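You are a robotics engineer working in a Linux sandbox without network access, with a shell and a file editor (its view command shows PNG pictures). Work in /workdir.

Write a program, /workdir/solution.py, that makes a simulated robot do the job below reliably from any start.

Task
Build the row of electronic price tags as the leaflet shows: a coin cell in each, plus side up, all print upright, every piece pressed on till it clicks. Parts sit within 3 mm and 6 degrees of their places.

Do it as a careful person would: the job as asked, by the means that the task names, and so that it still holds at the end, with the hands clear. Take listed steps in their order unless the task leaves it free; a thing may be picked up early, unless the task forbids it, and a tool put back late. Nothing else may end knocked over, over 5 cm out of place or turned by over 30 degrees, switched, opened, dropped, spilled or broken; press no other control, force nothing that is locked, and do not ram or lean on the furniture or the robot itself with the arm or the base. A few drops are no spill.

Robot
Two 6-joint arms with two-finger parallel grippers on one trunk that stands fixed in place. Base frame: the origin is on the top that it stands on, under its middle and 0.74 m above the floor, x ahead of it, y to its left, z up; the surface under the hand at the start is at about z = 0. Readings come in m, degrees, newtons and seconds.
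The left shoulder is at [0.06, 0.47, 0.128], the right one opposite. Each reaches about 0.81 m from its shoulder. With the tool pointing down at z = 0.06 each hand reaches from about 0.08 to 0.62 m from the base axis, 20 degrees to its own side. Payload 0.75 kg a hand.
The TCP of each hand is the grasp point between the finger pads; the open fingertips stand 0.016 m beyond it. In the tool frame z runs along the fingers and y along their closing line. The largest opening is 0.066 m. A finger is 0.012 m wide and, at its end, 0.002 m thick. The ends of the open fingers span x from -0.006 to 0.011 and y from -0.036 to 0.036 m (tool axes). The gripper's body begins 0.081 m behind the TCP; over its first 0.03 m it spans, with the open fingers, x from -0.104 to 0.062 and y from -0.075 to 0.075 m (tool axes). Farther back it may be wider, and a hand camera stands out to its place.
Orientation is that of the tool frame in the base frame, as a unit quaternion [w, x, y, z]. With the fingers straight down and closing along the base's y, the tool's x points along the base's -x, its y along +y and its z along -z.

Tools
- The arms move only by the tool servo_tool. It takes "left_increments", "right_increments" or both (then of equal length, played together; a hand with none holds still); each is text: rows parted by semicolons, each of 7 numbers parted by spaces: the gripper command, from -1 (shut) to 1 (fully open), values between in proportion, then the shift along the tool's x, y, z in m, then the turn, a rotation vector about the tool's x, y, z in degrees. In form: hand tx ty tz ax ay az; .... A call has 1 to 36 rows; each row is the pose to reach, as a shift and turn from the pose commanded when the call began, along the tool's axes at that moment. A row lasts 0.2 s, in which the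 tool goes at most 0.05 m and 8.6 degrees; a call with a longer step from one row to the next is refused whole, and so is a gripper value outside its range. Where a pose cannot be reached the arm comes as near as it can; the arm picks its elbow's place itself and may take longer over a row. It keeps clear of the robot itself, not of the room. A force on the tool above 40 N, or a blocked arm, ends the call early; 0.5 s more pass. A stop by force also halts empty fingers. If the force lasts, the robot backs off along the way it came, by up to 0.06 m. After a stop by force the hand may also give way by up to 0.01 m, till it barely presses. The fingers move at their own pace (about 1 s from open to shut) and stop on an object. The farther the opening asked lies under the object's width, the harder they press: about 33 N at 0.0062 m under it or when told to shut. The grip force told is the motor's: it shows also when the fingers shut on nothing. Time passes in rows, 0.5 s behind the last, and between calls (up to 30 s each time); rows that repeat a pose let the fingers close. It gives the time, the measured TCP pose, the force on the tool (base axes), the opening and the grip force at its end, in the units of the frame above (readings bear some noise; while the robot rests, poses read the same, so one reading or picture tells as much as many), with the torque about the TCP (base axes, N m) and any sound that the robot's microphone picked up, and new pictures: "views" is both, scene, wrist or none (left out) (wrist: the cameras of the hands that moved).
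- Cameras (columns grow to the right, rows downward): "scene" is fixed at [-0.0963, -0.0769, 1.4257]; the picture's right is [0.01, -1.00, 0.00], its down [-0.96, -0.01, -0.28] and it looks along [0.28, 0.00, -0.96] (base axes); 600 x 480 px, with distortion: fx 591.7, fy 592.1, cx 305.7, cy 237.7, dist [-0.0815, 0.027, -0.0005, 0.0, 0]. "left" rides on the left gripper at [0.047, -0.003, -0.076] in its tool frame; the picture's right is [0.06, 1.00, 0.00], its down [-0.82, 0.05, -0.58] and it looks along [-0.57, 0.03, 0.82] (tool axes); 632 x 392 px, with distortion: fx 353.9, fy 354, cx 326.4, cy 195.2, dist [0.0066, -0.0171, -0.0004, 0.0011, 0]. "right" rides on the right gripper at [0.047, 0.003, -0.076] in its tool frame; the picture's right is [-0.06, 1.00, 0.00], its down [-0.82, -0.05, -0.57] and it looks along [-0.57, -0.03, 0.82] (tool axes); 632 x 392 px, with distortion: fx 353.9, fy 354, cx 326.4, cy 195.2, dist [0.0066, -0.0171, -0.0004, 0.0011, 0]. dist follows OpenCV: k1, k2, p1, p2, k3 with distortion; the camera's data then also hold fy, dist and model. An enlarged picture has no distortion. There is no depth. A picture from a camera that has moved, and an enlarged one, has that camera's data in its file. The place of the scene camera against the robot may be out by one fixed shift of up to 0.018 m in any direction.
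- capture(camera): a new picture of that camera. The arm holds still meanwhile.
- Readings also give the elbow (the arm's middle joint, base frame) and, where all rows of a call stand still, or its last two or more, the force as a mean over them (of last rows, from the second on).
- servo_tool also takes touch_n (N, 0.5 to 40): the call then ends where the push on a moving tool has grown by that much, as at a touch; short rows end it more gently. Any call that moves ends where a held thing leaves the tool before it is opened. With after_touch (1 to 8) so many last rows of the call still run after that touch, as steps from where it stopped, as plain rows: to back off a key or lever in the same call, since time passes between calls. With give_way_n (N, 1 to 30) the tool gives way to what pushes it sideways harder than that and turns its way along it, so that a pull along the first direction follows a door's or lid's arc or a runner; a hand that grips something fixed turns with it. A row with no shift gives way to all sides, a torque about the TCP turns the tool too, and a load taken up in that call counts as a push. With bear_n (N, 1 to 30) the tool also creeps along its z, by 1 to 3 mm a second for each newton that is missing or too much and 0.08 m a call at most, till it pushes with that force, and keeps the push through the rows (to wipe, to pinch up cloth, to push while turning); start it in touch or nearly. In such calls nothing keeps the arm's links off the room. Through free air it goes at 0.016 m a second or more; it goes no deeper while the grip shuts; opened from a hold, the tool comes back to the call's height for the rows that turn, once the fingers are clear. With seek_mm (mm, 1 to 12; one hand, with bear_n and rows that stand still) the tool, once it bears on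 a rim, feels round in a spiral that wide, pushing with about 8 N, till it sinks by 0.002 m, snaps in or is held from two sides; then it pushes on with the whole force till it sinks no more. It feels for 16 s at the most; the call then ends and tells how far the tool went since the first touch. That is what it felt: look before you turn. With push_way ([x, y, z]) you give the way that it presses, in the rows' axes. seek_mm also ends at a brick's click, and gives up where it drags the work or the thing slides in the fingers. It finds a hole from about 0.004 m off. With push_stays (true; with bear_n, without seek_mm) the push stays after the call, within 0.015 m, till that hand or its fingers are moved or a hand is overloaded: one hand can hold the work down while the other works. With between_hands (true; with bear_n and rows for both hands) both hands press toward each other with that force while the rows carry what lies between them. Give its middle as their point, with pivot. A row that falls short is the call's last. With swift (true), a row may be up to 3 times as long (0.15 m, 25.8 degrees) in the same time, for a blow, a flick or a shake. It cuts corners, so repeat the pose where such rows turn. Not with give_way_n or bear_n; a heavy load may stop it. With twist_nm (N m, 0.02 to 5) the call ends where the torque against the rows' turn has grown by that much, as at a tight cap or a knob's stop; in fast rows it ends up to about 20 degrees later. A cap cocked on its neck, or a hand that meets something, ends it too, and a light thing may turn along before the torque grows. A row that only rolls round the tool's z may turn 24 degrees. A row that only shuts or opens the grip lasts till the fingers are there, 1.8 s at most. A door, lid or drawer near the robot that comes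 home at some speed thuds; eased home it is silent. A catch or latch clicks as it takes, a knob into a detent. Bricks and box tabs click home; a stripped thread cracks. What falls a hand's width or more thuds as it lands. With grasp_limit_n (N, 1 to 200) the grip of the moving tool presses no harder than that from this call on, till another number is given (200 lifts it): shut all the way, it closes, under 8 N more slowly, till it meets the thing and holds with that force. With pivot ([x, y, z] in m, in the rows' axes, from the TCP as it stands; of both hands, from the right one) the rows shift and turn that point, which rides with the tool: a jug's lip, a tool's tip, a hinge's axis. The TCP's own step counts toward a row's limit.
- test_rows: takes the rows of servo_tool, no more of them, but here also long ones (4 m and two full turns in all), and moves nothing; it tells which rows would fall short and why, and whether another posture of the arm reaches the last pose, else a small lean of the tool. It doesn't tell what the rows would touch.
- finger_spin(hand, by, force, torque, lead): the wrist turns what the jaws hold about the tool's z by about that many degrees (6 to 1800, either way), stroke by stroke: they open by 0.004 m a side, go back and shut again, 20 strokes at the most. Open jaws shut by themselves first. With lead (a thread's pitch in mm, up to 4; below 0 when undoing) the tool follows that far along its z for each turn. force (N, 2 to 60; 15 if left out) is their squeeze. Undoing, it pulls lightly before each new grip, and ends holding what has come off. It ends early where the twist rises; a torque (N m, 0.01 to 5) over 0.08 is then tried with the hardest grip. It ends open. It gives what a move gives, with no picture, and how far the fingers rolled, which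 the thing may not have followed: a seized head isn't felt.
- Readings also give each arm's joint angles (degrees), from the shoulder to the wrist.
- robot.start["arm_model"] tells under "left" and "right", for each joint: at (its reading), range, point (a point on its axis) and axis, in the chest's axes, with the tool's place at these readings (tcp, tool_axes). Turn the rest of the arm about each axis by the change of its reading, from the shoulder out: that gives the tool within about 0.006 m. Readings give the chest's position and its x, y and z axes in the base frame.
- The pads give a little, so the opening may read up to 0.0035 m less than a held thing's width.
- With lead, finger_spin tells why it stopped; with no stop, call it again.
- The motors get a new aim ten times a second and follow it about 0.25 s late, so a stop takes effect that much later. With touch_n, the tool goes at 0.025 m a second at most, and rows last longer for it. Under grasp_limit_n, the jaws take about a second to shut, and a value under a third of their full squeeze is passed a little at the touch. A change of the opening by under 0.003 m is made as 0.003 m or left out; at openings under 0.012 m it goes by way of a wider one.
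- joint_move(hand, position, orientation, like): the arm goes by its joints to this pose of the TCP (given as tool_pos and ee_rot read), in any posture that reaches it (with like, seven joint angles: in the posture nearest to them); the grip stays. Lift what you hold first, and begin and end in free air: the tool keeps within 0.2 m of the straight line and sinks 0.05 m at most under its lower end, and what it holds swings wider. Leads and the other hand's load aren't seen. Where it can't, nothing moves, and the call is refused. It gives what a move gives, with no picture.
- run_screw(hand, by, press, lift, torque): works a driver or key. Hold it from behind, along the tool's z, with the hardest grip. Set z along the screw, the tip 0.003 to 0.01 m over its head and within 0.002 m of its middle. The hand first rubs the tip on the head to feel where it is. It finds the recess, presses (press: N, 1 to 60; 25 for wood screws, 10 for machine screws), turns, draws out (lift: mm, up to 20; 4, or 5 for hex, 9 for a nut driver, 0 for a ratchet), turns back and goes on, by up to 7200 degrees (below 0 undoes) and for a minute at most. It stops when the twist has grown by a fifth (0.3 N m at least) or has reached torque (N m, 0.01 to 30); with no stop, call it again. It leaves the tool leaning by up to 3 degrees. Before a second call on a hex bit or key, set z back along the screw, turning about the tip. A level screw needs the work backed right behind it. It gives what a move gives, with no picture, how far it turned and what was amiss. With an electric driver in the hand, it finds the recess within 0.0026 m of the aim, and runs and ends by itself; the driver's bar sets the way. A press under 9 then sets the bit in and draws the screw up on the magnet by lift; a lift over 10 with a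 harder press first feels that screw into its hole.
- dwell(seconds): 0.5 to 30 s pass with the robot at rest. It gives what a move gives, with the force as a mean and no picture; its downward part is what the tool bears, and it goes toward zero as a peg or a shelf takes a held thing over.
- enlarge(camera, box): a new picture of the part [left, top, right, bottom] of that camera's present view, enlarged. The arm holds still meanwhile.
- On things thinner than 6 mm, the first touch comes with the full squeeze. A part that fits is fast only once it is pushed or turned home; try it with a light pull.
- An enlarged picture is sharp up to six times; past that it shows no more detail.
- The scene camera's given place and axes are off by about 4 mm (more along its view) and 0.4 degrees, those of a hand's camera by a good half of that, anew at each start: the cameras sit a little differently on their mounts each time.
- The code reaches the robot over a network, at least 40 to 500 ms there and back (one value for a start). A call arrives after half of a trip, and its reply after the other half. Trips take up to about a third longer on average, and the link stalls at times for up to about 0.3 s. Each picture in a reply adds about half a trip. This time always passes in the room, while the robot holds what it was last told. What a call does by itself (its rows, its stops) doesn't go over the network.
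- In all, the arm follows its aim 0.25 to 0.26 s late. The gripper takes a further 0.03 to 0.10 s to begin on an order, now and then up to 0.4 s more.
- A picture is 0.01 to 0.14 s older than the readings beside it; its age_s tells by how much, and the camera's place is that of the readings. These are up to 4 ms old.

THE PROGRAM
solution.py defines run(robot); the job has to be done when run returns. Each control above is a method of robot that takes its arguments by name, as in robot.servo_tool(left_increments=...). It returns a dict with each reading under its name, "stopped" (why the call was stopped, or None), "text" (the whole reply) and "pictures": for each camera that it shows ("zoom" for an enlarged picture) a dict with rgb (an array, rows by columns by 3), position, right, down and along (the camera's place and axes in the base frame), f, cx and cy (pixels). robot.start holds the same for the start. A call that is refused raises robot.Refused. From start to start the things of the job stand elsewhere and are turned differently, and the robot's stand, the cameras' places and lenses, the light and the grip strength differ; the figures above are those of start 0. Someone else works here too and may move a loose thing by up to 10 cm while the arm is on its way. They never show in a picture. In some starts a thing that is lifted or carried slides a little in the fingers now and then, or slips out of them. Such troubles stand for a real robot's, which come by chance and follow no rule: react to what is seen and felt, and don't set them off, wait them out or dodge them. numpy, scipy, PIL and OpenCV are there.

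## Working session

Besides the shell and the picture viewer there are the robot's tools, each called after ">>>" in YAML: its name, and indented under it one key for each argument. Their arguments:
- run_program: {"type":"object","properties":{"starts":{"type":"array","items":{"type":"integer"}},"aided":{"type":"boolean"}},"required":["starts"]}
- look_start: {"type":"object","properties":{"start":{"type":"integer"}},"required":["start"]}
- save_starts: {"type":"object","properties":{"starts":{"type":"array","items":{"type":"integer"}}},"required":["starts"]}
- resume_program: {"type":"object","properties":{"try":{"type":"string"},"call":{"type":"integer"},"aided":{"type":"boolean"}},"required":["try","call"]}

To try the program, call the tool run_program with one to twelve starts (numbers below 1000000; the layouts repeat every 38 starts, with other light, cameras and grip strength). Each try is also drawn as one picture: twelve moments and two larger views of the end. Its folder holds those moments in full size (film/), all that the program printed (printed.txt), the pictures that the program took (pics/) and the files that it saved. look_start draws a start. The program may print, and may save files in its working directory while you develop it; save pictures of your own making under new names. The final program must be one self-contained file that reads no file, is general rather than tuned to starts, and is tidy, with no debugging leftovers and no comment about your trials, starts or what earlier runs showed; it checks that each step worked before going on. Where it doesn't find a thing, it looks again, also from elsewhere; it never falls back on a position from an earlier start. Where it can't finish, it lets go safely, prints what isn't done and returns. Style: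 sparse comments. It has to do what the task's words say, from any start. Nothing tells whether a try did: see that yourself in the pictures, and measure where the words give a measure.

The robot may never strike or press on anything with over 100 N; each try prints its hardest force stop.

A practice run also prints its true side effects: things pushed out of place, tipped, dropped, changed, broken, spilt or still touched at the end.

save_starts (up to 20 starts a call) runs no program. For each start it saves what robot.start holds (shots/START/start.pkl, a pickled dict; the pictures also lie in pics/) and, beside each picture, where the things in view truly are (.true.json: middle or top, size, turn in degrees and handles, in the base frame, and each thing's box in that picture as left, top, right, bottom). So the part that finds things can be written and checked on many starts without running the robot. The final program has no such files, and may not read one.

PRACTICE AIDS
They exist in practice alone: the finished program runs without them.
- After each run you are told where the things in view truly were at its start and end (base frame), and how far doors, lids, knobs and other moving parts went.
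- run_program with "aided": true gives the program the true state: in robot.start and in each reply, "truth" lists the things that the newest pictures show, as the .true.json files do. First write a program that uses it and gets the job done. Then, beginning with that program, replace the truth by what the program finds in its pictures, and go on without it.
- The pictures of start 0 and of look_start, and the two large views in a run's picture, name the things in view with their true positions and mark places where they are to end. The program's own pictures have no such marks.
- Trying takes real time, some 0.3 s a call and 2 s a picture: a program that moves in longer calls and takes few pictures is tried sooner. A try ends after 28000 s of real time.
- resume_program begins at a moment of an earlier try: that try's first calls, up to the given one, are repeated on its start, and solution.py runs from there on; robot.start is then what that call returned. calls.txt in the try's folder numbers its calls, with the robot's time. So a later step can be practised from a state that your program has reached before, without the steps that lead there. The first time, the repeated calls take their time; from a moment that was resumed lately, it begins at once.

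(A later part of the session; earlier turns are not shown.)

```bash
cd /workdir; cat src/g_find.py src/h_eyes.py
```

```text
# ---------------------------------------------------------------- finding things on the table

WOOD_WEIGHT = 280


def plan_view(view, tool, height):
    """The picture laid on the map, and how near (0 to 1) each cell is seen."""
    fine = [(axis[:, None] + np.array([-0.25, 0.25]) * MAP_STEP).ravel() for axis in (MAP_X, MAP_Y)]
    Q = apply(inv(tool), grid(*fine, height))
    uv, local = view.project(Q), apply(view.to_camera, Q)
    near = np.clip(1 - norm(local, axis=2) / 0.62, 0, 1) * view.sees(uv) * (local[..., 2] > 0.03)
    image = cv2.resize(view.read(view.sharp, uv), (len(MAP_Y), len(MAP_X)), interpolation=cv2.INTER_AREA)
    return image, np.minimum.reduce([near[i::2, j::2] for i in (0, 1) for j in (0, 1)])


def grounds(image, seen):
    """Where the plan view shows wood, and where the mat's dark grey or the rail's blue."""
    logs = np.log(image + 8)
    tint = logs[..., :2] - logs[..., 1:]
    woody = seen & (norm(tint - (0.33, 0.45), axis=2) < 0.24)
    typical = np.median(tint[woody], axis=0) if woody.any() else np.array([0.33, 0.45])
    along, across = tint @ typical / (typical @ typical), tint @ (typical[::-1] * (1, -1)) / norm(typical)
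    level = np.median(logs[woody, 0]) if woody.any() else 5.0
    grey = (norm(tint, axis=2) < 0.3) & (logs[..., 0] < level - 0.3)
    return seen & (abs(along - 1) < 0.42) & (abs(across) < 0.08), seen & (grey | (along < -0.1) & (abs(across) < 0.2))


def templates(group):
    """Top views of a group of (shape, pose) on wood and on the mat."""
    counts = 2 * np.rint(group[0][0].size[:2] / 2 / MAP_STEP + 1.5).astype(int) + 1
    P = grid(*((np.arange(3 * n) - (3 * n - 1) / 2) * MAP_STEP / 3 for n in counts))
    for ground in ("wood", "mat"):
        image = np.tile(np.r_[COLOUR[ground], WOOD_WEIGHT * (ground == "wood")], (P[..., 0].size, 1))
        for shape, T in group:
            height, colour = from_above(shape, apply(inv(T), P.reshape(-1, 3)))
            image[height > -1] = np.pad(colour[height > -1], ((0, 0), (0, 1)))
        yield cv2.GaussianBlur(np.float32(image.reshape(counts[0], 3, counts[1], 3, 4).mean((1, 3))), (0, 0), 1)


def matches(image, wood, seen, groups, yaws, least):
    """(score, name, pose) where a template fits the plan view, the best first."""
    if seen.sum() < 100:
        return []
    cells = np.argwhere(seen)
    patterns = {name: list(templates(group)) for name, group in groups.items()}
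    image = np.dstack([image, WOOD_WEIGHT * wood])
    image = cv2.GaussianBlur(np.where(seen[..., None], image, np.median(image[seen], axis=0)), (0, 0), 0.7)
    image = np.dstack([image, seen]).astype(np.float32)
    found = []
    for yaw in yaws:
        R = rz(yaw)[:2, :2]
        turned = cells @ R
        lo = turned.min(0) - 3
        size = np.int32(turned.max(0) + 4 - lo)
        picture = cv2.warpAffine(image, np.c_[R[::-1, ::-1], (R @ lo)[::-1]], tuple(size[::-1]), flags=cv2.WARP_INVERSE_MAP | 1)
        colours = np.ascontiguousarray(picture[..., :4])
        for name, group in patterns.items():
            h, w = group[0].shape[:2]
            if h > size[0] or w > size[1]:
                continue
            whole = cv2.blur(picture[..., 4], (w, h))[h // 2:size[0] - h // 2, w // 2:size[1] - w // 2] > 0.8
            for flip in (1,) if name in ("stop", "cell", "stand") else (1, -1):
                score = np.max([cv2.matchTemplate(colours, p[::flip, ::flip].copy(), cv2.TM_CCOEFF_NORMED) for p in group], 0) * whole
                for i, j in np.argwhere((score > least) & (score == cv2.dilate(score, np.ones((9, 9))))):
                    x, y = R @ (lo + (i + h // 2, j + w // 2)) * MAP_STEP + (MAP_X[0], MAP_Y[0])
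                    found.append((score[i, j], name, flat(x, y, 0, yaw + np.pi * (flip < 0))))
    return sorted(found, key=first, reverse=True)


def outline(shape, margin):
    corners = shape.corners + np.sign(shape.corners) * margin
    return np.vstack(np.linspace(corners, np.roll(corners, 1, 0), 6, endpoint=False))


def detect(view, tool, kinds, taken):
    """(kind, fit) of loose parts in a view, apart from those at the points taken."""
    image, near = plan_view(view, tool, 0.01)
    seen = near > 0.1
    wood, dark = grounds(image, seen)
    ground = wood | dark | ~seen
    groups = {kind: [(SHAPES[kind], np.eye(4))] for kind in kinds}
    rims = {kind: (outline(SHAPES[kind], -0.3 * SHAPES[kind].size[:2].min()), outline(SHAPES[kind], 0.009)) for kind in kinds}
    found, tried, taken = [], [], list(taken)
    for score, kind, T in matches(image, wood, seen, groups, np.arange(12) * 15 * DEG, 0.55):
        at = T[:2, 3]
        inner, outer = (cells_of(apply(T, rim)) for rim in rims[kind])
        if wood[inner].mean() > 0.35 or ground[inner].mean() > 0.8 or ground[outer].mean() < 0.75:
            continue
        if len(tried) > 30 or any(norm(at - p[:2]) < 0.028 for p in taken):
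            continue
        if any(kind in family(other) and norm(at - U[:2, 3]) < 0.018 and abs(T[:, 0] @ U[:, 0]) > 0.9 for other, U in tried):
            continue
        tried.append((kind, T))
        G = inv(tool) @ raised(T, 0.01 - 0.8 * SHAPES[kind].size[2])
        ray = apply(inv(G), view.mount[:3, 3])
        cov = spread(2, 1, 3, 6 if kind != "cell" else 40)
        cov[:3, :3] += np.outer(ray, ray) * 0.025 ** 2
        fits = [Fit(view, SHAPES[kind], G @ turn, adjoint(turn) @ cov @ adjoint(turn).T)
                for turn in [np.eye(4), HALF_TURN][:1 + (kind != "stop")]]
        alike, kind, fit = max(((likeness(view, k, fit.T), k, fit) for k in family(kind) for fit in fits), key=lambda c: c[0] + c[2].quality)
        if fit.quality > 0.8 and fit.count > 25 and alike > 0.75 or kind == "back" and fit.quality > 0.6:
            fit.merit = alike + fit.quality
            found.append((kind, fit))
            taken.append(apply(tool, fit.T[:3, 3]))
    return found


# ---------------------------------------------------------------- keeping track of the things

TRAVEL, OPEN = 0.05, 0.066
PARTS = {"back": 4, "cell": 4, "flag": 1, "stop": 2, **{colour: 1 for colour in FRONTS}}
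# Tool poses that show one arm's side of the table: bearing, reach, height, lean, roll.
SURVEY = np.array([(15, 0.34, 0.36, 30, -150), (45, 0.5, 0.36, 40, -150), (75, 0.42, 0.3, 15, -150), (60, 0.34, 0.3, 15, -150),
                   (35, 0.36, 0.3, 0, 0), (45, 0.34, 0.3, 15, 150), (15, 0.42, 0.36, 30, 150)])


def trace(*words):
    pass


class Scene:
    """Moves the arms about and looks."""

    def __init__(self, robot):
        self.robot, self.belief = robot, Belief()
        self.arms = [Arm(robot, hand, self.belief) for hand in ("left", "right")]
        self.room = Room([arm.link.shoulder for arm in self.arms])
        self.rail, self.stand = (Thing(self.belief, kind, np.eye(4), spread(1, 1, 1, 1)) for kind in ("rail", "stand"))
        self.things, self.active, self.surveys = [], None, 0

    def loose(self, kinds):
        return [thing for thing in self.things if thing.kind in kinds and thing.carrier is None]

    def travel(self, arm, T):
        low = TRAVEL + 0.02 - arm.pose[2, 3]
        if low > 0.01:
            arm.straight(raised(arm.pose, low))
        arm.follow(self.room.route(arm, arm.link.inverse(raised(T, max(0, TRAVEL + 0.02 - T[2, 3])))))

    def rest(self, arm):
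        self.travel(arm, pose(arm.link.shoulder * (1, 1, 0) + (0.22, 0, 0.25), ry(np.pi)))

    def use(self, arm):
        if self.active not in (None, arm):
            self.rest(self.active)
        self.active = arm
        if arm.astray:
            arm.sync(0.03)

    def expected(self, arm, thing):
        G, H = thing.seen_from(arm)
        return G, H - adjoint(inv(G)) @ self.belief.rows((arm.index[12:], np.eye(6)))

    def news(self, arm, thing, fit):
        """What the fit tells the filter: slopes, residual and noise."""
        G, H = self.expected(arm, thing)
        return H, offset(G, fit.T) + fit.rest, fit.noise

    def measure(self, arm, view, thing, least):
        """Fits the thing where it is expected, then farther round, and learns from it."""
        G, H = self.expected(arm, thing)
        view.set_mount(arm.mount)
        to_tool, turn = inv(arm.pose), 0.2 if thing in (self.rail, self.stand) else 0.7
        others = [(other.shape, to_tool @ other.pose) for other in self.things if other is not thing and (
            other is arm.held or other.near(thing.pose[:3, 3], 0.06) or thing.near(other.pose[:3, 3], 0.04))]
        for wider, needed in (spread(0.7, 0.7, 0.7, turn), least), (spread(6, 1.5, 1.5, 6 * turn), 0.8):
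            fit = Fit(view, thing.shape, G, 2 * self.belief.spread(H) + wider, others)
            if fit.count < 30:
                trace("   lost", thing.kind, round(fit.quality, 2), fit.count)
                return False
            news = self.news(arm, thing, fit)
            surprise = self.belief.surprise(*news)
            trace("   see", thing.kind, round(fit.quality, 2), fit.count, news[1], round(surprise))
            if fit.quality > max(needed, min(0.55 + 0.01 * surprise, 0.8)) and (surprise < 25 or self.has_slid(arm, thing, news)):
                self.belief.update(*news)
                if thing.carrier is None and thing.kind in PARTS:
                    thing.recognise(view, fit.T)
                    thing.settle()
                return True
        trace("   lost", thing.kind, round(fit.quality, 2), fit.count)
        return False

    def has_slid(self, arm, thing, news):
        """Allows for a slide in the fingers or on the table, if that explains the news."""
        before, miss = self.belief.P.copy(), news[1]
        slack = 3 * np.diag(miss ** 2) if thing is arm.held else spread(2 * norm(miss[:3]) / MM, 0, 0, 2 * miss[5] / DEG)
        self.belief.loosen((thing if thing.seat is None else self.rail).index, slack + spread(1, 0.3, 0.3, 1))
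        if self.belief.surprise(*news) < 20:
            return True
        self.belief.P = before
        return False

    def study(self, arm, view, things, reach, least):
        """Measures those things that are in view and this near; gives the ones found."""
        found = []
        for thing in things:
            P = apply(inv(arm.pose) @ thing.pose, thing.shape.points[::7])
            shown = view.sees(view.project(P)) & (norm(P - arm.mount[:3, 3], axis=1) < reach)
            if shown.mean() > (0.1 if thing is self.rail else 0.4) and self.measure(arm, view, thing, least):
                found.append(thing)
        return found

    def look(self, arm):
        """Measures what the hand holds and what lies under it."""
        if arm.held:
            self.belief.loosen(arm.held.index, spread(0.3, 0.3, 0.5, 0.2))
        here = arm.pose[:3, 3]
        things = [thing for thing in self.things if thing.near(here, 0.065) and not thing.covered]
        things.sort(key=lambda thing: (thing is not arm.held, thing is self.rail, norm(thing.pose[:3, 3] - here)))
        return self.study(arm, arm.view(), things, 0.25, 0.55)

    def take_in(self, arm, view, kinds):
        """Notes the loose parts that a view from high up shows."""
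        taken = [thing.pose[:3, 3] for thing in self.things if thing.carrier is not None]
        for kind, fit in sorted(detect(view, arm.pose, kinds, taken), key=lambda found: -found[1].merit):
            T = arm.pose @ fit.T
            twins = [thing for thing in self.loose(family(kind)) if thing.near(T[:3, 3], 0.06)]
            for twin in twins:
                if twin.pose[:3, 0] @ T[:3, 0] < 0:
                    twin.turn_round()
            surprise, thing = min(((self.belief.surprise(*self.news(arm, twin, fit)), twin) for twin in twins), key=first, default=(np.inf, None))
            if surprise > 30:
                height = 7 if kind == "cell" else 1
                thing = Thing(self.belief, kind, flat(*T[:2, 3], height * MM, yaw_of(T)), spread(100, height + 1.5, 5, 30))
                if self.belief.surprise(*self.news(arm, thing, fit)) < 30:
                    self.things.append(thing)
            trace("   found", kind, T[:3, 3].round(3), round(fit.merit, 2), round(surprise, 1), thing in self.things)
            if thing in self.things:
                self.belief.update(*self.news(arm, thing, fit))
                thing.merit += fit.merit - 1
                thing.recognise(view, fit.T)
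            for twin in twins + [thing]:
                twin.settle()

    def weed(self):
        """Of loose parts that overlap, keeps the best attested."""
        kept = []
        for thing in sorted(self.loose(PARTS), key=lambda t: -t.merit):
            if any(other.near(thing.pose[:3, 3], 0.008) or thing.near(other.pose[:3, 3], 0.008) for other in kept):
                self.things.remove(thing)
            else:
                kept.append(thing)

    def survey(self, kinds):
        """Looks the whole table over, each time from other places."""
        shots = []
        for arm in self.arms[::-1 if self.active is self.arms[1] else 1]:
            self.use(arm)
            arm.grip = 1.0
            for row in SURVEY:
                bearing, reach, height, lean, roll = row + RNG.uniform(-1, 1, 5) * (10, 0.03, 0, 6, 12) * (self.surveys > 0)
                R = rz(-arm.side * bearing * DEG)
                T = pose(arm.link.shoulder * (1, 1, 0) + R @ (reach, 0, height), R @ ry(np.pi - lean * DEG) @ rz(-arm.side * roll * DEG))
                if self.surveys == 0 or self.room.ease(arm, T) > -1:
                    self.travel(arm, T)
                    shots.append((arm, arm.reply, arm.view()))
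                    self.take_in(arm, shots[-1][2], kinds)
        self.surveys += 1
        self.weed()
        self.map_out(shots)

    def map_out(self, shots):
        """Joins the views to a plan, which shows the rail, the stand and the free room."""
        present = [(arm, arm.reply) for arm in self.arms]
        best = np.zeros((len(MAP_X), len(MAP_Y)))
        image, wood = np.zeros((*best.shape, 3), np.float32), best > 0
        for arm, reply, view in shots:
            arm.note(reply)
            plan, near = plan_view(view, arm.pose, 0.006)
            nearer = near > best
            image[nearer], wood[nearer], best[nearer] = plan[nearer], grounds(plan, near > 0)[0][nearer], near[nearer]
        posts = [flat(x * MM, 0, STAND_TOP * MM) for x in CELL_X]
        riders = [(thing.shape, inv(self.rail.pose) @ thing.pose) for thing in self.things if thing.seat is not None]
        all_mat = np.where(wood[..., None], COLOUR["mat"], image), np.zeros_like(wood)
        for thing, load, plan in (self.rail, riders, all_mat), (self.stand, [(SHAPES["cell"], post) for post in posts], (image, wood)):
            group = {thing.kind: [(thing.shape, np.eye(4))] + load}
            for score, _, T in [] if thing in self.things else matches(*plan, best > 0, group, np.arange(0, np.pi, 3 * DEG), 0.4)[:1]:
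                trace("   located", thing.kind, T[:3, 3].round(3), round(score, 2))
                thing.reset(raised(T @ HALF_TURN if T[1, 0] > 0 else T, 0.0015), spread(8, 2, 1.5, 2))
                cells = [Thing(self.belief, "cell", post, spread(1, 0.3, 1, 4), thing) for post in posts if thing is self.stand]
                for cell in cells:
                    cell.hand_over(None, 0)
                known, self.things, sightings = self.things, self.things + [thing] + cells, 0
                for arm, reply, view in shots:
                    arm.note(reply)
                    sightings += len(self.study(arm, view, [thing], 0.55, 0.7))
                if not sightings:
                    self.things = known
        for arm, reply in present:
            arm.note(reply)
        self.room.learn(wood, self.things)

    def lookouts(self, arm, point):
        """Two easy tool poses, well apart in turn, from which the camera is aimed at the point."""
        poses = []
        for yaw in np.arange(12) * 30 * DEG:
            for lean in (0, 15, 30):
                T = pose(R=rz(yaw) @ ry(np.pi + lean * DEG))
                T[:3, 3] = point - apply(T @ arm.mount, EZ * 0.38)
                poses.append((self.room.ease(arm, T) + 0.1 * RNG.random(), T))
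        best = max(poses, key=first)
        other = max((entry for entry in poses if entry[1][:3, 1] @ best[1][:3, 1] < 0.6), key=first)
        return [T for ease, T in (best, other) if ease > -2]

    def lose(self, arm, thing):
        """Forgets a part that isn't where it was thought to be, and looks for it round there."""
        trace("LOSE", thing.kind, thing.pose[:3, 3].round(3))
        self.things.remove(thing)
        kinds, point = family(thing.kind), thing.pose[:3, 3] * (1, 1, 0)
        known = len(self.loose(kinds))
        for T in self.lookouts(arm, point):
            self.travel(arm, T)
            arm.set_gap(OPEN)
            self.take_in(arm, arm.view(), kinds)
            self.weed()
            if len(self.loose(kinds)) > known:
                break
```

```bash
cd /workdir; cat src/i_job.py; cat dev/x7.py dev/log.py dev/rec.py
```

```text
# ---------------------------------------------------------------- the job

# Per kind, in mm: the fingertips' height over the part's bottom; the part's height over its seat
# when it rests in the seat's mouth and when it rests on the rim; the seat's play.
HANDLING = {"back": (6, 1, 3, 0.9), "cell": (2.6, 0.3, 2.6, 0.75), "flag": (8, 1, 3, 0.9), "stop": (8, 1, 3, 0.9),
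            **{colour: (5, 1, 2, 0.9) for colour in FRONTS}}
MAX_SETBACKS, MAX_SURVEYS = 6, 5


class GiveUp(Exception):
    pass


def grasps(kind, rough=False):
    """Tool poses in the part's frame, each with its drawback; rough ones only serve to shift a part."""
    long = SHAPES[kind].size[0] > 0.05
    turns, leans, shifts = (0,), (0, 10, -10, 20, -20), (-6 * long,)
    if kind == "cell":
        turns, leans = (90,), (0,)
    elif rough:
        turns, leans, shifts = ((0, 20, -20, 35, -35), (0, 20, -20, 35, -35), (-6, -22, 22)) if long else ((0, 90), (0, 20, -20, 35, -35), (0,))
    for turn in turns:
        for half in (0, np.pi):
            for lean in leans:
                for shift in shifts:
                    G = flat(0, 0, HANDLING[kind][0] * MM, half) @ flat(shift * MM, 0, 0, turn * DEG) @ pose(R=ry(np.pi + lean * DEG))
                    yield G @ pose(-TIP), abs(lean) / 50 + long * (abs(turn) / 50 + abs(shift + 6) / 100) + 0.1 * (turn == 90)


def widths(thing, G):
    """The least and the greatest width that the part can have between the pads in this grasp."""
    size, (askew, square) = thing.shape.size, np.abs(G[:2, 1])
    return (size[0], size[0]) if square < 0.5 else (size[1], (size[1] + 0.012 * askew) / square)


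class SeatGuess:
    """Where the seat truly lies, counted from where the camera puts it."""

    def __init__(self, kind):
        self.mouth, self.rim, self.play = np.array(HANDLING[kind][1:]) * MM
        self.points = RNG.normal(size=(1500, 3)) * (0.8, 0.5, 0.5) * MM
        self.weights = np.full(len(self.points), 1 / len(self.points))
        self.inside = self.weights

    def fits(self, at, slack):
        return special.expit((self.play - np.abs(at[:2] - self.points[:, :2])) / slack).prod(1)

    def best(self):
        nearby = grid(*[np.linspace(-2.5, 2.5, 21) * MM] * 2).reshape(-1, 3)
        return max(nearby, key=lambda at: self.weights @ self.fits(at, 0.3 * MM))[:2]

    def rests_at(self, at):
        """The chance that a part which has come to rest here is in the seat, not on its rim."""
        sunk, on_rim = (np.exp(-0.5 * ((at[2] - self.points[:, 2] - z) / (0.5 * MM)) ** 2) + 0.02 for z in (self.mouth, self.rim))
        fits = self.fits(at, 0.15 * MM)
        self.inside, outside = self.weights * fits * sunk, self.weights * (1 - fits) * on_rim
        total = self.inside.sum() + outside.sum()
        self.inside, self.weights = self.inside / total, (self.inside + outside) / total
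        return self.inside.sum()

    def refused(self):
        self.weights = self.weights - 0.85 * self.inside
        self.weights /= self.weights.sum()


class Job(Scene):
    def __init__(self, robot):
        super().__init__(robot)
        self.setbacks, self.failed, self.target = 0, [], None

    # ---- planning

    def ease(self, arm, T):
        failures = sum(norm(T[:3, 3] - U[:3, 3]) < 0.015 and np.sum(T[:3, :3] * U[:3, :3]) > 2.9 for U in self.failed)
        # Over the rail, the camera sees more of it when it faces the rail's middle.
        blind = self.rail.near(T[:3, 3], 0.01) * np.clip(4 * T[:3, 0] @ (self.rail.pose - T)[:3, 3], 0, 0.5)
        return min(self.room.ease(arm, T), self.room.ease(arm, raised(T, TRAVEL))) - 0.7 * failures - blind

    def options(self, kind, poses, rough=False):
        """(score, arm, grasp) for each way to hold the part at each of these poses."""
        return [[(self.ease(arm, T @ G) - cost, arm, G) for arm in self.arms for G, cost in grasps(kind, rough)] for T in poses]

    def direct(self, thing, base, seats):
        """(score, arm, grasp, seat) of the best way to take the part to a seat in one go."""
        picks, *puts = self.options(thing.kind, [thing.pose] + [base.pose @ seat for seat in seats])
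        return max(((pick[0] + score, arm, G, seat) for seat, ways in zip(seats, puts) for pick, (score, arm, G) in zip(picks, ways)), key=first)

    def relay(self, thing, picks, puts):
        """(score, arm, grasp, spot): a bare spot to shift the part to, from which one of puts can take it."""
        picks, puts = (sorted(ways, key=first, reverse=True)[:8] for ways in (picks, puts))
        picks, puts = ([way for way in ways if way[0] > ways[0][0] - 0.7] for ways in (picks, puts))
        bare = self.room.bare.copy()
        for other in self.things:
            if other is not thing:
                paint(bare, other, 0)
        space = ndimage.distance_transform_edt(bare) * MAP_STEP
        reach = thing.shape.size[0] / 2 - 0.008
        ends = np.array([(-reach, 0, 0), (reach, 0, 0), (0, 0.02, 0), (0, -0.02, 0)])
        spots = []
        for x, y, _ in grid(np.arange(0.06, 0.46, 0.02), np.arange(-0.5, 0.5, 0.02)).reshape(-1, 3):
            spans = [min(norm(way[1].link.shoulder[:2] - (x, y)) for way in ways) for ways in (picks, puts)]
            for yaw in np.arange(6) * np.pi / 6 if 0.22 < min(spans) and max(spans) < 0.62 and np.hypot(x, y) > 0.12 else ():
                tight = max(0, 0.04 - space[cells_of(apply(flat(x, y, 0, yaw), ends))].min())
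                spots.append((-100 * tight - 8 * max(0, max(spans) - 0.5) - norm(thing.pose[:2, 3] - (x, y)) / 2, x, y, yaw))
        best = (-np.inf, None, None, None)
        for merit, x, y, yaw in sorted(spots, reverse=True)[:200]:
            if merit + picks[0][0] + puts[0][0] < best[0] + 0.05:
                break
            for spot in flat(x, y, 0, yaw), flat(x, y, 0, yaw + np.pi):
                there, onward = (max(((score + self.ease(arm, spot @ G), arm, G) for score, arm, G in ways), key=first) for ways in (picks, puts))
                best = max(best, (merit + there[0] + onward[0], *there[1:], spot), key=first)
        return best

    # ---- handling

    def feel_ground(self, arm, thing, G):
        """Touches what the part lies on with the open fingertips, to learn where they end."""
        on_post = self.stand.near(thing.pose[:3, 3], MM) and thing.pose[2, 3] > 0.008
        ground = (STAND_PLATE - STAND_TOP) * MM * on_post
        arm.touching = True
        arm.straight(raised(thing.pose @ G, ground - (HANDLING[thing.kind][0] + 1) * MM), step=0.004)
        arm.push(arm.q, -4 * EZ)
        if thing in self.look(arm):
            seen, H = thing.seen_from(arm)
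            x, y, z = min(apply(inv(seen), np.vstack(finger_outlines(arm.gap))), key=lambda p: p[2])
            self.belief.update(-np.array([[0, 0, 1, y, -x, 0]]) @ H, np.array([ground - z]), (0.5 * MM) ** 2)
            trace("FELT", arm.hand, thing.kind, round((z - ground) / MM, 1), (arm.mount[:3, 3] / MM).round(1))
            arm.touches += 1

    def pick(self, arm, thing, G):
        least, most = widths(thing, G)
        kind, self.target = thing.kind, thing.pose @ G
        self.use(arm)
        arm.grip = min(most + (0.012 if kind == "cell" else 0.016), OPEN) / 0.033 - 1
        self.travel(arm, raised(thing.pose @ G, TRAVEL))
        to_feel = not self.rail.near(thing.pose[:3, 3], 0.03)
        for step in range(9):
            if thing not in self.look(arm):
                self.lose(arm, thing)
                raise Mishap("a part wasn't where it had been seen")
            miss = offset(thing.pose, arm.pose @ inv(G))
            trace("pick miss", thing.kind, miss)
            if thing.kind != kind or abs(miss[5]) > 60 * DEG or self.room.ease(arm, thing.pose @ G) < -5:
                raise Mishap("a part lies otherwise than it seemed")
            aside, above = norm(miss[:2]), miss[2]
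            if abs(above) < (0.04 * thing.shape.size[2] + (0.2 + 0.1 * step) * MM) and aside < 2.2 * MM:
                break
            self.target = thing.pose @ G
            if aside > 0.005 or above > 0.03:
                arm.straight(raised(self.target, TRAVEL if aside > 0.035 else 0.02), step=0.008)
                continue
            if to_feel:
                self.feel_ground(arm, thing, G)
            # The joints' friction is foreseeable only on a way that leads down for some length.
            if to_feel or above < 0.005:
                arm.straight(raised(thing.pose @ G, 0.01))
            to_feel = arm.touching = False
            arm.straight(thing.pose @ G, step=0.006)
        else:
            raise Mishap("the hand didn't get to its grasp")
        arm.set_gap(0)
        trace("shut", arm.gap)
        if not least - 4 * MM < arm.gap < most + 2 * MM:
            arm.set_gap(most + 0.014)
            self.belief.loosen(thing.index, spread(4, 1, 2, 8))
            raise Mishap("a grasp missed")
        skew = (most - least) / MM
        thing.hand_over(arm, spread(1.5 + 0.15 * skew, 0.7, 2, 2 + 0.6 * skew))
        arm.held, arm.held_width = thing, least
        arm.straight(raised(arm.pose, 0.035))
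        self.look(arm)
        trace("held", offset(inv(G), thing.T))

    def release(self, arm):
        arm.set_gap(arm.gap + (0.006 if arm.held_width < 0.03 else 0.012))
        arm.straight(raised(arm.pose, 0.02), step=0.007)
        arm.touching = False

    def put_down(self, arm, spot):
        thing, self.target = arm.held, spot @ inv(arm.held.T)
        self.travel(arm, raised(self.target, TRAVEL))
        self.look(arm)
        arm.straight(raised(spot @ inv(thing.T), 0.008), step=0.01)
        arm.touching = True
        arm.straight(raised(spot @ inv(thing.T), -0.0015), step=0.003)
        thing.hand_over(None, spread(0.7, 1, 1.5, 1.5))
        arm.held = None
        self.release(arm)
        self.look(arm)

    def press(self, arm, base, hardest):
        """Pushes ever harder until there is a click."""
        q, clicks = arm.q, arm.clicks
        for force in range(15, hardest + 1, 5):
            steady = arm.push(q, -force * base.pose[:3, 2])
            trace("push", force, arm.reply.get(arm.hand + "_mean force"), arm.clicks - clicks, offset(arm.link.forward(q), arm.link.forward(arm.q)))
            if arm.clicks > clicks or not steady:
                break
        arm.push(q, -2 * EZ)
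        self.belief.loosen(self.rail.index, spread(1.0, 0.2, 0.2, 0.3))

    def misfit(self, arm, thing, base, seat):
        """Looks, and tells how the part lies against its seat."""
        found = self.look(arm)
        miss = offset(base.pose @ seat, thing.pose)
        trace("  miss", thing.kind, miss, thing in found, base in found, TRUTH(arm, thing, base, seat))
        return miss

    def lower(self, arm, base, seat):
        """Sets the held part down, each time where its seat most likely is; True once it is in."""
        thing, clicks, presses, guess = arm.held, arm.clicks, 0, SeatGuess(arm.held.kind)
        drops_in, aim = thing.kind == "cell", np.zeros(2)

        self.target = base.pose @ seat @ inv(thing.T)

        def goal(height):
            T = base.pose @ seat @ flat(*aim, height) @ inv(thing.T)
            if norm(offset(self.target, T)[3:]) > 15 * DEG:
                raise Mishap("the part sits askew in the fingers")
            return T

        def sight():
            if not any(other is self.rail or other.seat is not None for other in found + self.look(arm)):
                self.things.remove(self.rail)
                raise Mishap("the rail wasn't where it had been seen")

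        beside = max((goal(0.04) @ pose(EY * y) for y in (0.04, -0.04)), key=lambda T: self.room.ease(arm, T))
        self.travel(arm, beside)
        found = self.look(arm)
        arm.straight(goal(0.025))
        arm.straight(goal(guess.rim + 0.012), step=0.01)
        sight()
        for attempt in range(14):
            arm.straight(goal(guess.rim + 0.0035))
            arm.touching = False
            trace("hover", (aim / MM).round(1))
            miss = self.misfit(arm, thing, base, seat)
            if norm(miss[:2] - aim) + abs(miss[5]) * thing.shape.size[0] / 2 * (not drops_in) > 2 * MM and attempt % 3 < 2:
                continue
            arm.touching = True
            arm.straight(goal(0), step=0.002)
            arm.push(arm.q, -4 * EZ)
            self.belief.loosen(self.rail.index, spread(0.5, 0.1, 0.1, 0.15))
            miss = self.misfit(arm, thing, base, seat)
            chance = guess.rests_at(miss)
            trace("down", attempt, round(chance, 2))
            if drops_in and chance > 0.6:
                return True
            if not drops_in and arm.clicks == clicks and chance > 0.3 - 0.02 * attempt:
                presses += 1
                self.press(arm, base, 30 if presses < 3 else 40)
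                guess.refused()
            if arm.clicks > clicks or presses == 5:
                break
            aim = guess.best()
        return arm.clicks > clicks

    def insert(self, arm, base, seat):
        thing = arm.held
        if not self.lower(arm, base, seat):
            arm.straight(raised(arm.pose, 0.02), step=0.007)
            arm.touching = False
            raise Mishap(f"a {thing.kind} part didn't go home")
        thing.reset(seat @ flat(0, 0, 0, yaw_of(inv(base.pose @ seat) @ thing.pose)), spread(0.5, 0.3, 1, 2), base)
        arm.held = None
        self.release(arm)
        if norm(self.misfit(arm, thing, base, seat)[:2]) > 2 * MM:
            thing.hand_over(None, spread(0.5, 1, 2, 1))
            raise Mishap(f"a {thing.kind} part lies beside its seat")
        trace("SEATED", thing.kind)
        thing.seat = seat
        if thing.kind != "cell":
            thing.reset(seat, spread(0.3, 0.3, 0.2, 0.3), base)
        if thing.kind in FRONTS:
            for other in self.things:
                other.covered |= other is base or other.kind == "cell" and other.carrier is base

    def recover(self):
        """Takes the arm off what it met and empties its hand."""
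        arm = self.active
        self.use(arm)
        thing = arm.held
        if arm.slipped:
            arm.held = None
            thing.hand_over(None, 0)
            self.lose(arm, thing)
        elif thing:
            holding = [(0, arm, inv(thing.T))]
            spot = self.relay(thing, holding, holding)[3]
            self.put_down(arm, spot)

    # ---- the order of work

    def seated(self, base, seat):
        return next((thing for thing in self.things if thing.carrier is base and thing.seat is not None
                     and norm(thing.seat[:3, 3] - seat[:3, 3]) < MM), None)

    def advance(self, places):
        """Brings the easiest part to its place or nearer to it; looks again if none is known."""
        plans = []
        for kind, base, seat in places:
            seats = [seat, seat @ HALF_TURN] if kind == "stop" else [seat]
            plans += [(*self.direct(thing, base, seats), thing, base, seats) for thing in self.loose([kind])]
        plans = [plan for plan in plans if self.rail.near(plan[4].pose[:3, 3], MM)] or plans
        if not plans or self.rail not in self.things:
            if self.surveys == MAX_SURVEYS:
                raise GiveUp("a part or the rail can't be found")
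            if places[0][0] == "cell" and self.stand not in self.things or self.surveys == 0:
                return self.survey([kind for kind in PARTS if kind != "cell"])
            return self.survey(family(places[0][0]))
        score, arm, G, seat, thing, base, seats = max(plans, key=lambda plan: plan[0] + 0.3 * (plan[1] is self.active))
        trace("PLAN", thing.kind, thing.pose[:3, 3].round(3), seat[0, 3], arm.hand, round(score, 2))
        spot = None
        if score < -2:
            puts = sum(self.options(thing.kind, [base.pose @ seat for seat in seats]), [])
            shift = self.relay(thing, self.options(thing.kind, [thing.pose], rough=True)[0], puts)
            trace("RELAY", round(shift[0], 2), shift[1] and shift[1].hand, shift[1] and shift[3][:3, 3])
            if shift[0] > score + 0.5:
                score, arm, G, spot = shift
        if score < -8:
            self.things.remove(thing)
            raise Mishap(f"a {thing.kind} part is out of reach")
        self.pick(arm, thing, G)
        if spot is None:
            self.insert(arm, base, seat)
        else:
            self.put_down(arm, spot)

    def fill(self, places):
        """Seats a part at each (kind, base, seat), and gives those parts."""
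        for _ in range(4 * len(places) + MAX_SETBACKS):
            todo = [place for place in places if not self.seated(*place[1:])]
            if not todo:
                return [self.seated(*place[1:]) for place in places]
            try:
                self.recover()
                self.advance(todo)
            except (Mishap, self.robot.Refused) as mishap:
                trace("MISHAP", mishap)
                self.setbacks += 1
                self.failed += [] if self.target is None else [self.target]
                if self.setbacks == MAX_SETBACKS:
                    raise GiveUp(f"too many steps failed; the last: {mishap}")
        raise GiveUp("the work doesn't get on")

    def stages(self):
        def slot(x):
            return flat(x * MM, 0, RAIL_FLOOR * MM)

        backs = self.fill([("back", self.rail, slot(x)) for x in TAG_X])
        self.fill([("cell", back, flat(RING_X * MM, 0, CELL_SEAT * MM)) for back in backs])
        self.fill([(kind, back, flat(0, 0, FRONT_SEAT * MM)) for kind, back in zip(FRONTS, backs)])
        self.fill([("flag", self.rail, slot(0))])
        self.fill([("stop", self.rail, slot(x)) for x in STOP_X])

    def build(self):
        self.use(self.arms[1])
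        self.use(self.arms[0])
        self.stages()
        self.rest(self.active)
def run(robot):
    j=Job(robot);j.build()


KIND={'tag rail':'rail','coin cell':'cell','end stop':'stop','tag back':'back','sale flag':'flag','noodle sauce tag front':'orange','pickled greens tag front':'green','stock powder tag front':'red','table salt tag front':'black','cell stand':'stand'}
def trueT(t): return flat(t['centre'][0],t['centre'][1],t['foot_top_z'][0],t['yaw']*DEG)
np.set_printoptions(suppress=True,linewidth=200)
LOG=open('log.txt','w');CALLS=[0,0,0];LAST=[]
def trace(*a):
    a=[np.r_[x[:3]/MM,x[3:]/DEG].round(1) if isinstance(x,np.ndarray) and x.shape==(6,) else x for x in a]
    print('%4d %4.0f p%d'%tuple(CALLS),*a,file=LOG,flush=True)
def _near(tr,t):
    c=[x for x in tr if KIND.get(x['name'])==t.kind]
    return min(c,key=lambda x:norm(np.array(x['centre'])-t.pose[:3,3])) if c else None
def TRUTH(arm,thing,base,seat):
    tr=LAST;a,b=_near(tr,thing),_near(tr,base)
    if not(a and b):return ''
    B=trueT(b)
    if abs(wrap(yaw_of(B)-yaw_of(base.pose)))>2:B=B@HALF_TURN
    d=apply(inv(B@seat),[*a['centre'][:2],a['foot_top_z'][0]])/MM
    return 'true %.1f %.1f %.0f yaw %.0f tilt %d'%(*d,wrap((a['yaw']*DEG-yaw_of(B@seat))*2)/2/DEG,a['tilt'])


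import pickle as _pk
class _Rec:
    def __init__(s,robot):
        s._r=robot;s.start=robot.start;s.Refused=robot.Refused;s._n=0;s._f=None;s._put('start',{},robot.start)
    def _put(s,name,k,r):
        r=dict(r);CALLS[0]+=name!='start';CALLS[1]=r.get('time_s',CALLS[1])
        if r.get('pictures'):
            CALLS[2]+=name!='start'
            r['pictures']={c:{**p,'rgb':cv2.imencode('.jpg',p['rgb'],[cv2.IMWRITE_JPEG_QUALITY,97,cv2.IMWRITE_JPEG_SAMPLING_FACTOR,cv2.IMWRITE_JPEG_SAMPLING_FACTOR_444])[1]} for c,p in r['pictures'].items()}
        s.note(name,k,r)
        if 'truth' in r:LAST[:]=r['truth']
        odd=[l for l in r.get('text','').splitlines() if not l.startswith(('left_','right_','chest','time','left joints','right joints','truth','stops so far'))]
        if name!='start' and(odd or r.get('stopped')) and(name!='capture' or 'heard' in r['text']):trace('!!',name,r.get('stopped'),' / '.join(odd)[:400])
    def note(s,name,k,r=None):
        if s._f is None or s._f.tell()>30e6:
            s._f=open('rec%02d.pkl'%s._n,'wb');s._n+=1
        _pk.dump((name,k,r),s._f);s._f.flush()
    def __getattr__(s,name):
        def f(**k):
            r=getattr(s._r,name)(**k);s._put(name,k,r);return r
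        return f
_view=Arm.view
def _v(a):
    v=_view(a);NOTE('state',dict(hand=a.hand,pose=a.pose,mount=a.mount,gap=a.gap,things=[(m.kind,m.pose,m.carrier is a,m.covered,id(m)) for m in a.belief.members if isinstance(m,Thing)]));return v
Arm.view=_v
_run=run
def run(robot):
    global NOTE
    r=_Rec(robot);NOTE=r.note
    _run(r)
```

```bash
cd /workdir; ls runs; ls runs/021*; cat dev/sm.py; cat dev/pv.py; cat dev/lib.py; cat dev/sub.py; cat dev/ins.sh dev/lg.sh
```

```text
004_start1
005_start1
006_start1
007_start1
008_start1
009_start0
009_start12
009_start13
009_start17
009_start19
009_start2
009_start25
009_start3
009_start31
009_start34
009_start5
009_start9
010_start0
011_start0
012_start0
013_start0
014_start0
014_start1
014_start13
014_start16
014_start31
014_start5
015_start0
015_start13
015_start31
015_start5
016_start0
017_start0
018_start10
018_start20
018_start24
018_start7
019_start0
020_start0
020_start24
021_start0
021_start24
runs/021_start0:
calls.txt
film
film.png
log.txt
pics
printed.txt
rec00.pkl
solution.py

runs/021_start24:
calls.txt
film
film.png
log.txt
pics
printed.txt
rec00.pkl
solution.py
"""compact digest of run logs: sm.py RUN_NUMBER|DIR..."""
import sys,re,glob,os
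for a in sys.argv[1:]:
  for d in sorted(glob.glob('/workdir/runs/%03d_*'%int(a))) if a.isdigit() else ['/workdir/runs/'+a]:
    out=[];dn=0;pu=0;pk=0;felt=[]
    for l in open(d+'/log.txt'):
        w=l.split();n=w[0];t=' '.join(w[3:])
        if t.startswith('PLAN'):dn=pu=pk=0;n0=n
        elif t.startswith('pick miss'):pk+=1
        elif t.startswith('down'):dn+=1
        elif t.startswith('push'):pu+=1
        elif t.startswith('FELT'):felt.append(w[4][0]+w[5][0]+w[6])
        elif t.startswith('SEATED'):out.append('%s:%s p%d d%d f%d'%(n,w[4],pk,dn,pu))
        elif t.startswith('RELAY'):out.append('R')
        elif t.startswith(('MISHAP','LOSE','located')):out.append('\n  %s %s'%(n,t[:60]))
        elif t.startswith('!!') and ('stopped' in t or re.search('heard: (?!snap)',t) or 'reach' in t):out.append('\n  %s %s'%(n,re.sub(r'servo_tool |stopped in |the force on the tool passed its limit','',t)[:60]))
    print(os.path.basename(d),n,'calls:',' | '.join(out).replace('| \n','\n'))
    if os.environ.get('F'):print('  felt',*felt)
from lib import *
d=rundir(int(sys.argv[1])) if sys.argv[1].isdigit() else sys.argv[1];S={s['n']:s for s in steps(d)}
ims=[]
for a in sys.argv[2:]:
    n=int(a.rstrip('r'))
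    while 'state' not in S[n]:n+=1
    ims.append(draw(S[n],not a.endswith('r')))
mont(ims,2 if len(ims)<=4 else 3,'/workdir/dev/m.png',1 if len(ims)<=4 else .8)
import glob,pickle,sys,time,os
_src=''.join(open(f).read() for f in sorted(glob.glob('/workdir/src/[a-y]_*.py')))
open('/tmp/_all.py','w').write(_src)
exec(compile(_src,'/tmp/_all.py','exec'))
from mont import mont
np.set_printoptions(suppress=True,precision=2,linewidth=200)
def qR(q): return Rotation.from_quat([q[1],q[2],q[3],q[0]]).as_matrix()
def toolT(r,h): return pose(r[h+'_tool_pos'],qR(r[h+'_ee_rot']))
def camT(p): return pose(p['position'],Rotation.from_matrix(np.c_[p['right'],p['down'],p['along']]).as_matrix())
KIND={'tag rail':'rail','coin cell':'cell','end stop':'stop','tag back':'back','sale flag':'flag','noodle sauce tag front':'orange','pickled greens tag front':'green','stock powder tag front':'red','table salt tag front':'black','cell stand':'stand'}
def trueT(t): return flat(t['centre'][0],t['centre'][1],t['centre'][2]-t['size'][2]/2,t['yaw']*DEG)
def overlay(view,fits,S=2):
    im=cv2.resize(view.rgb[...,::-1].clip(0,255).astype('u1'),None,fx=S,fy=S,interpolation=cv2.INTER_CUBIC)
    for f in fits:
        if not hasattr(f,'edges'):continue
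        for uv,ok in zip(f.edges.uv,f.edges.found):
            cv2.circle(im,tuple(int(v) for v in ((uv+.5)*S-.5)*8),6,(0,255,0) if ok else (0,0,255),-1,cv2.LINE_AA,3)
    return im
def show(x): return np.r_[x[:3]/MM,x[3:]/DEG]
def load(d):
    out=[]
    for f in sorted(glob.glob(d+'/rec*.pkl')):
        with open(f,'rb') as fh:
            while True:
                try: out.append(pickle.load(fh))
                except EOFError: break
    return out
def pic(r,c):
    p=r['pictures'][c];return {**p,'rgb':cv2.imdecode(p['rgb'],1)}
def rundir(n): return glob.glob('/workdir/runs/%03d_*'%n)[0]
def views(d):
    out=[]
    for n,k,r in load(d):
        if r and "left_tool_pos" in r:last=r
        if r and n!="start":
            for h in('left','right'):
                if h in r.get('pictures',{}):
                    p=pic(r,h);Tt=toolT(last,h);v=View(p,inv(Tt)@camT(p),last[h+"_finger_gap"]);v.last=last;v.T=Tt;v.hand=h;v.r=r;out.append(v)
    return out
def aims(d,h):
    L=load(d);k=Linkage(L[0][2],h);cur=toolT(L[0][2],h);q0=k.inverse(cur)
    for n,kw,r in L:
        if n=='joint_move' and kw['hand']==h: cur=pose(kw['position'],qR(kw['orientation']));q0=k.inverse(toolT(r,h))
        if n=='servo_tool' and h+'_increments' in kw:
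            rows=np.array([[float(x) for x in row.split()] for row in kw[h+'_increments'].split(';')])
            a0=k.inverse(cur);cur=cur@twist(rows[-1,1:]*np.repeat([1,DEG],3));q=k.inverse(toolT(r,h))
            yield dict(a0=a0,a=k.inverse(cur),q0=q0,q=q,rows=rows,kw=kw,r=r)
            q0=q
            if r['stopped']:cur=toolT(r,h)
def steps(d):
    """numbered calls with the state noted before each capture"""
    out=[];n=0
    for name,k,r in load(d):
        if name=='state':out[-1]['state']=k
        elif r is not None:
            n+=name!='start';out.append(dict(n=n,name=name,k=k,r=r))
    return out
def draw(s,edges=True,S=1):
    st=s['state'];v=View(pic(s['r'],st['hand']),st['mount'],st['gap'])
    im=cv2.resize(v.rgb[...,::-1].astype('u1'),None,fx=S,fy=S,interpolation=cv2.INTER_CUBIC)
    for kind,T,held,cov,_ in st['things'] if edges else():
        G=inv(st['pose'])@T;e=visible_edges(v,SHAPES[kind],G)
        for uv in v.project(apply(G,e[0]))[::2]:cv2.circle(im,tuple(int(x) for x in ((uv+.5)*S-.5)*8),5,(255,0,255) if held else (255,255,0),-1,cv2.LINE_AA,3)
    cv2.putText(im,str(s['n']),(5,im.shape[0]-8),0,.7,(255,255,255),2);return im
def truths(d):
    tr=[]
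    for n,k,r in load(d):
        for t in (r or {}).get('truth',[]):
            if KIND.get(t['name']) and all(o['name']!=t['name'] or norm(np.subtract(t['centre'],o['centre']))>.01 for o in tr):tr.append(t)
    return tr
def sub(p,*pairs):
    p='/workdir/src/'+p;s=open(p).read()
    for a,b in pairs:
        assert s.count(a)==1,(p,a,s.count(a))
        s=s.replace(a,b)
    open(p,'w').write(s)
def cut(p,a,b,new):
    p='/workdir/src/'+p;s=open(p).read();i=s.index(a);j=s.index(b,i) if b else len(s)
    open(p,'w').write(s[:i]+new+s[j:])
#!/bin/bash
# ins.sh RUN from to: contacts and pushes only
/workdir/dev/lg.sh $1 $2 $3 "see |hover|pick miss|lost|snap" | awk '/ miss /{l=$0;next} / down /{print l,$4;l="";next} / push /{printf "%s(%s) ",$3,$6;p=1;next} {if(p)print "";p=0;l="";print}' | sed 's/miss [a-z]*//;s/yaw/y/;s/tilt/t/' | cut -c1-150
#!/bin/bash
# lg.sh RUN from to [pattern to drop]
awk -v a=$2 -v b=$3 '$1>=a && $1<=b' /workdir/runs/$1/log.txt | grep -vE "${4:-see }" | awk '{$2="";$3="";print}' | sed 's/  */ /g;s/\[ /[/g;s/ \]/]/g;s/True/T/g;s/False/F/g' | cut -c1-120
```

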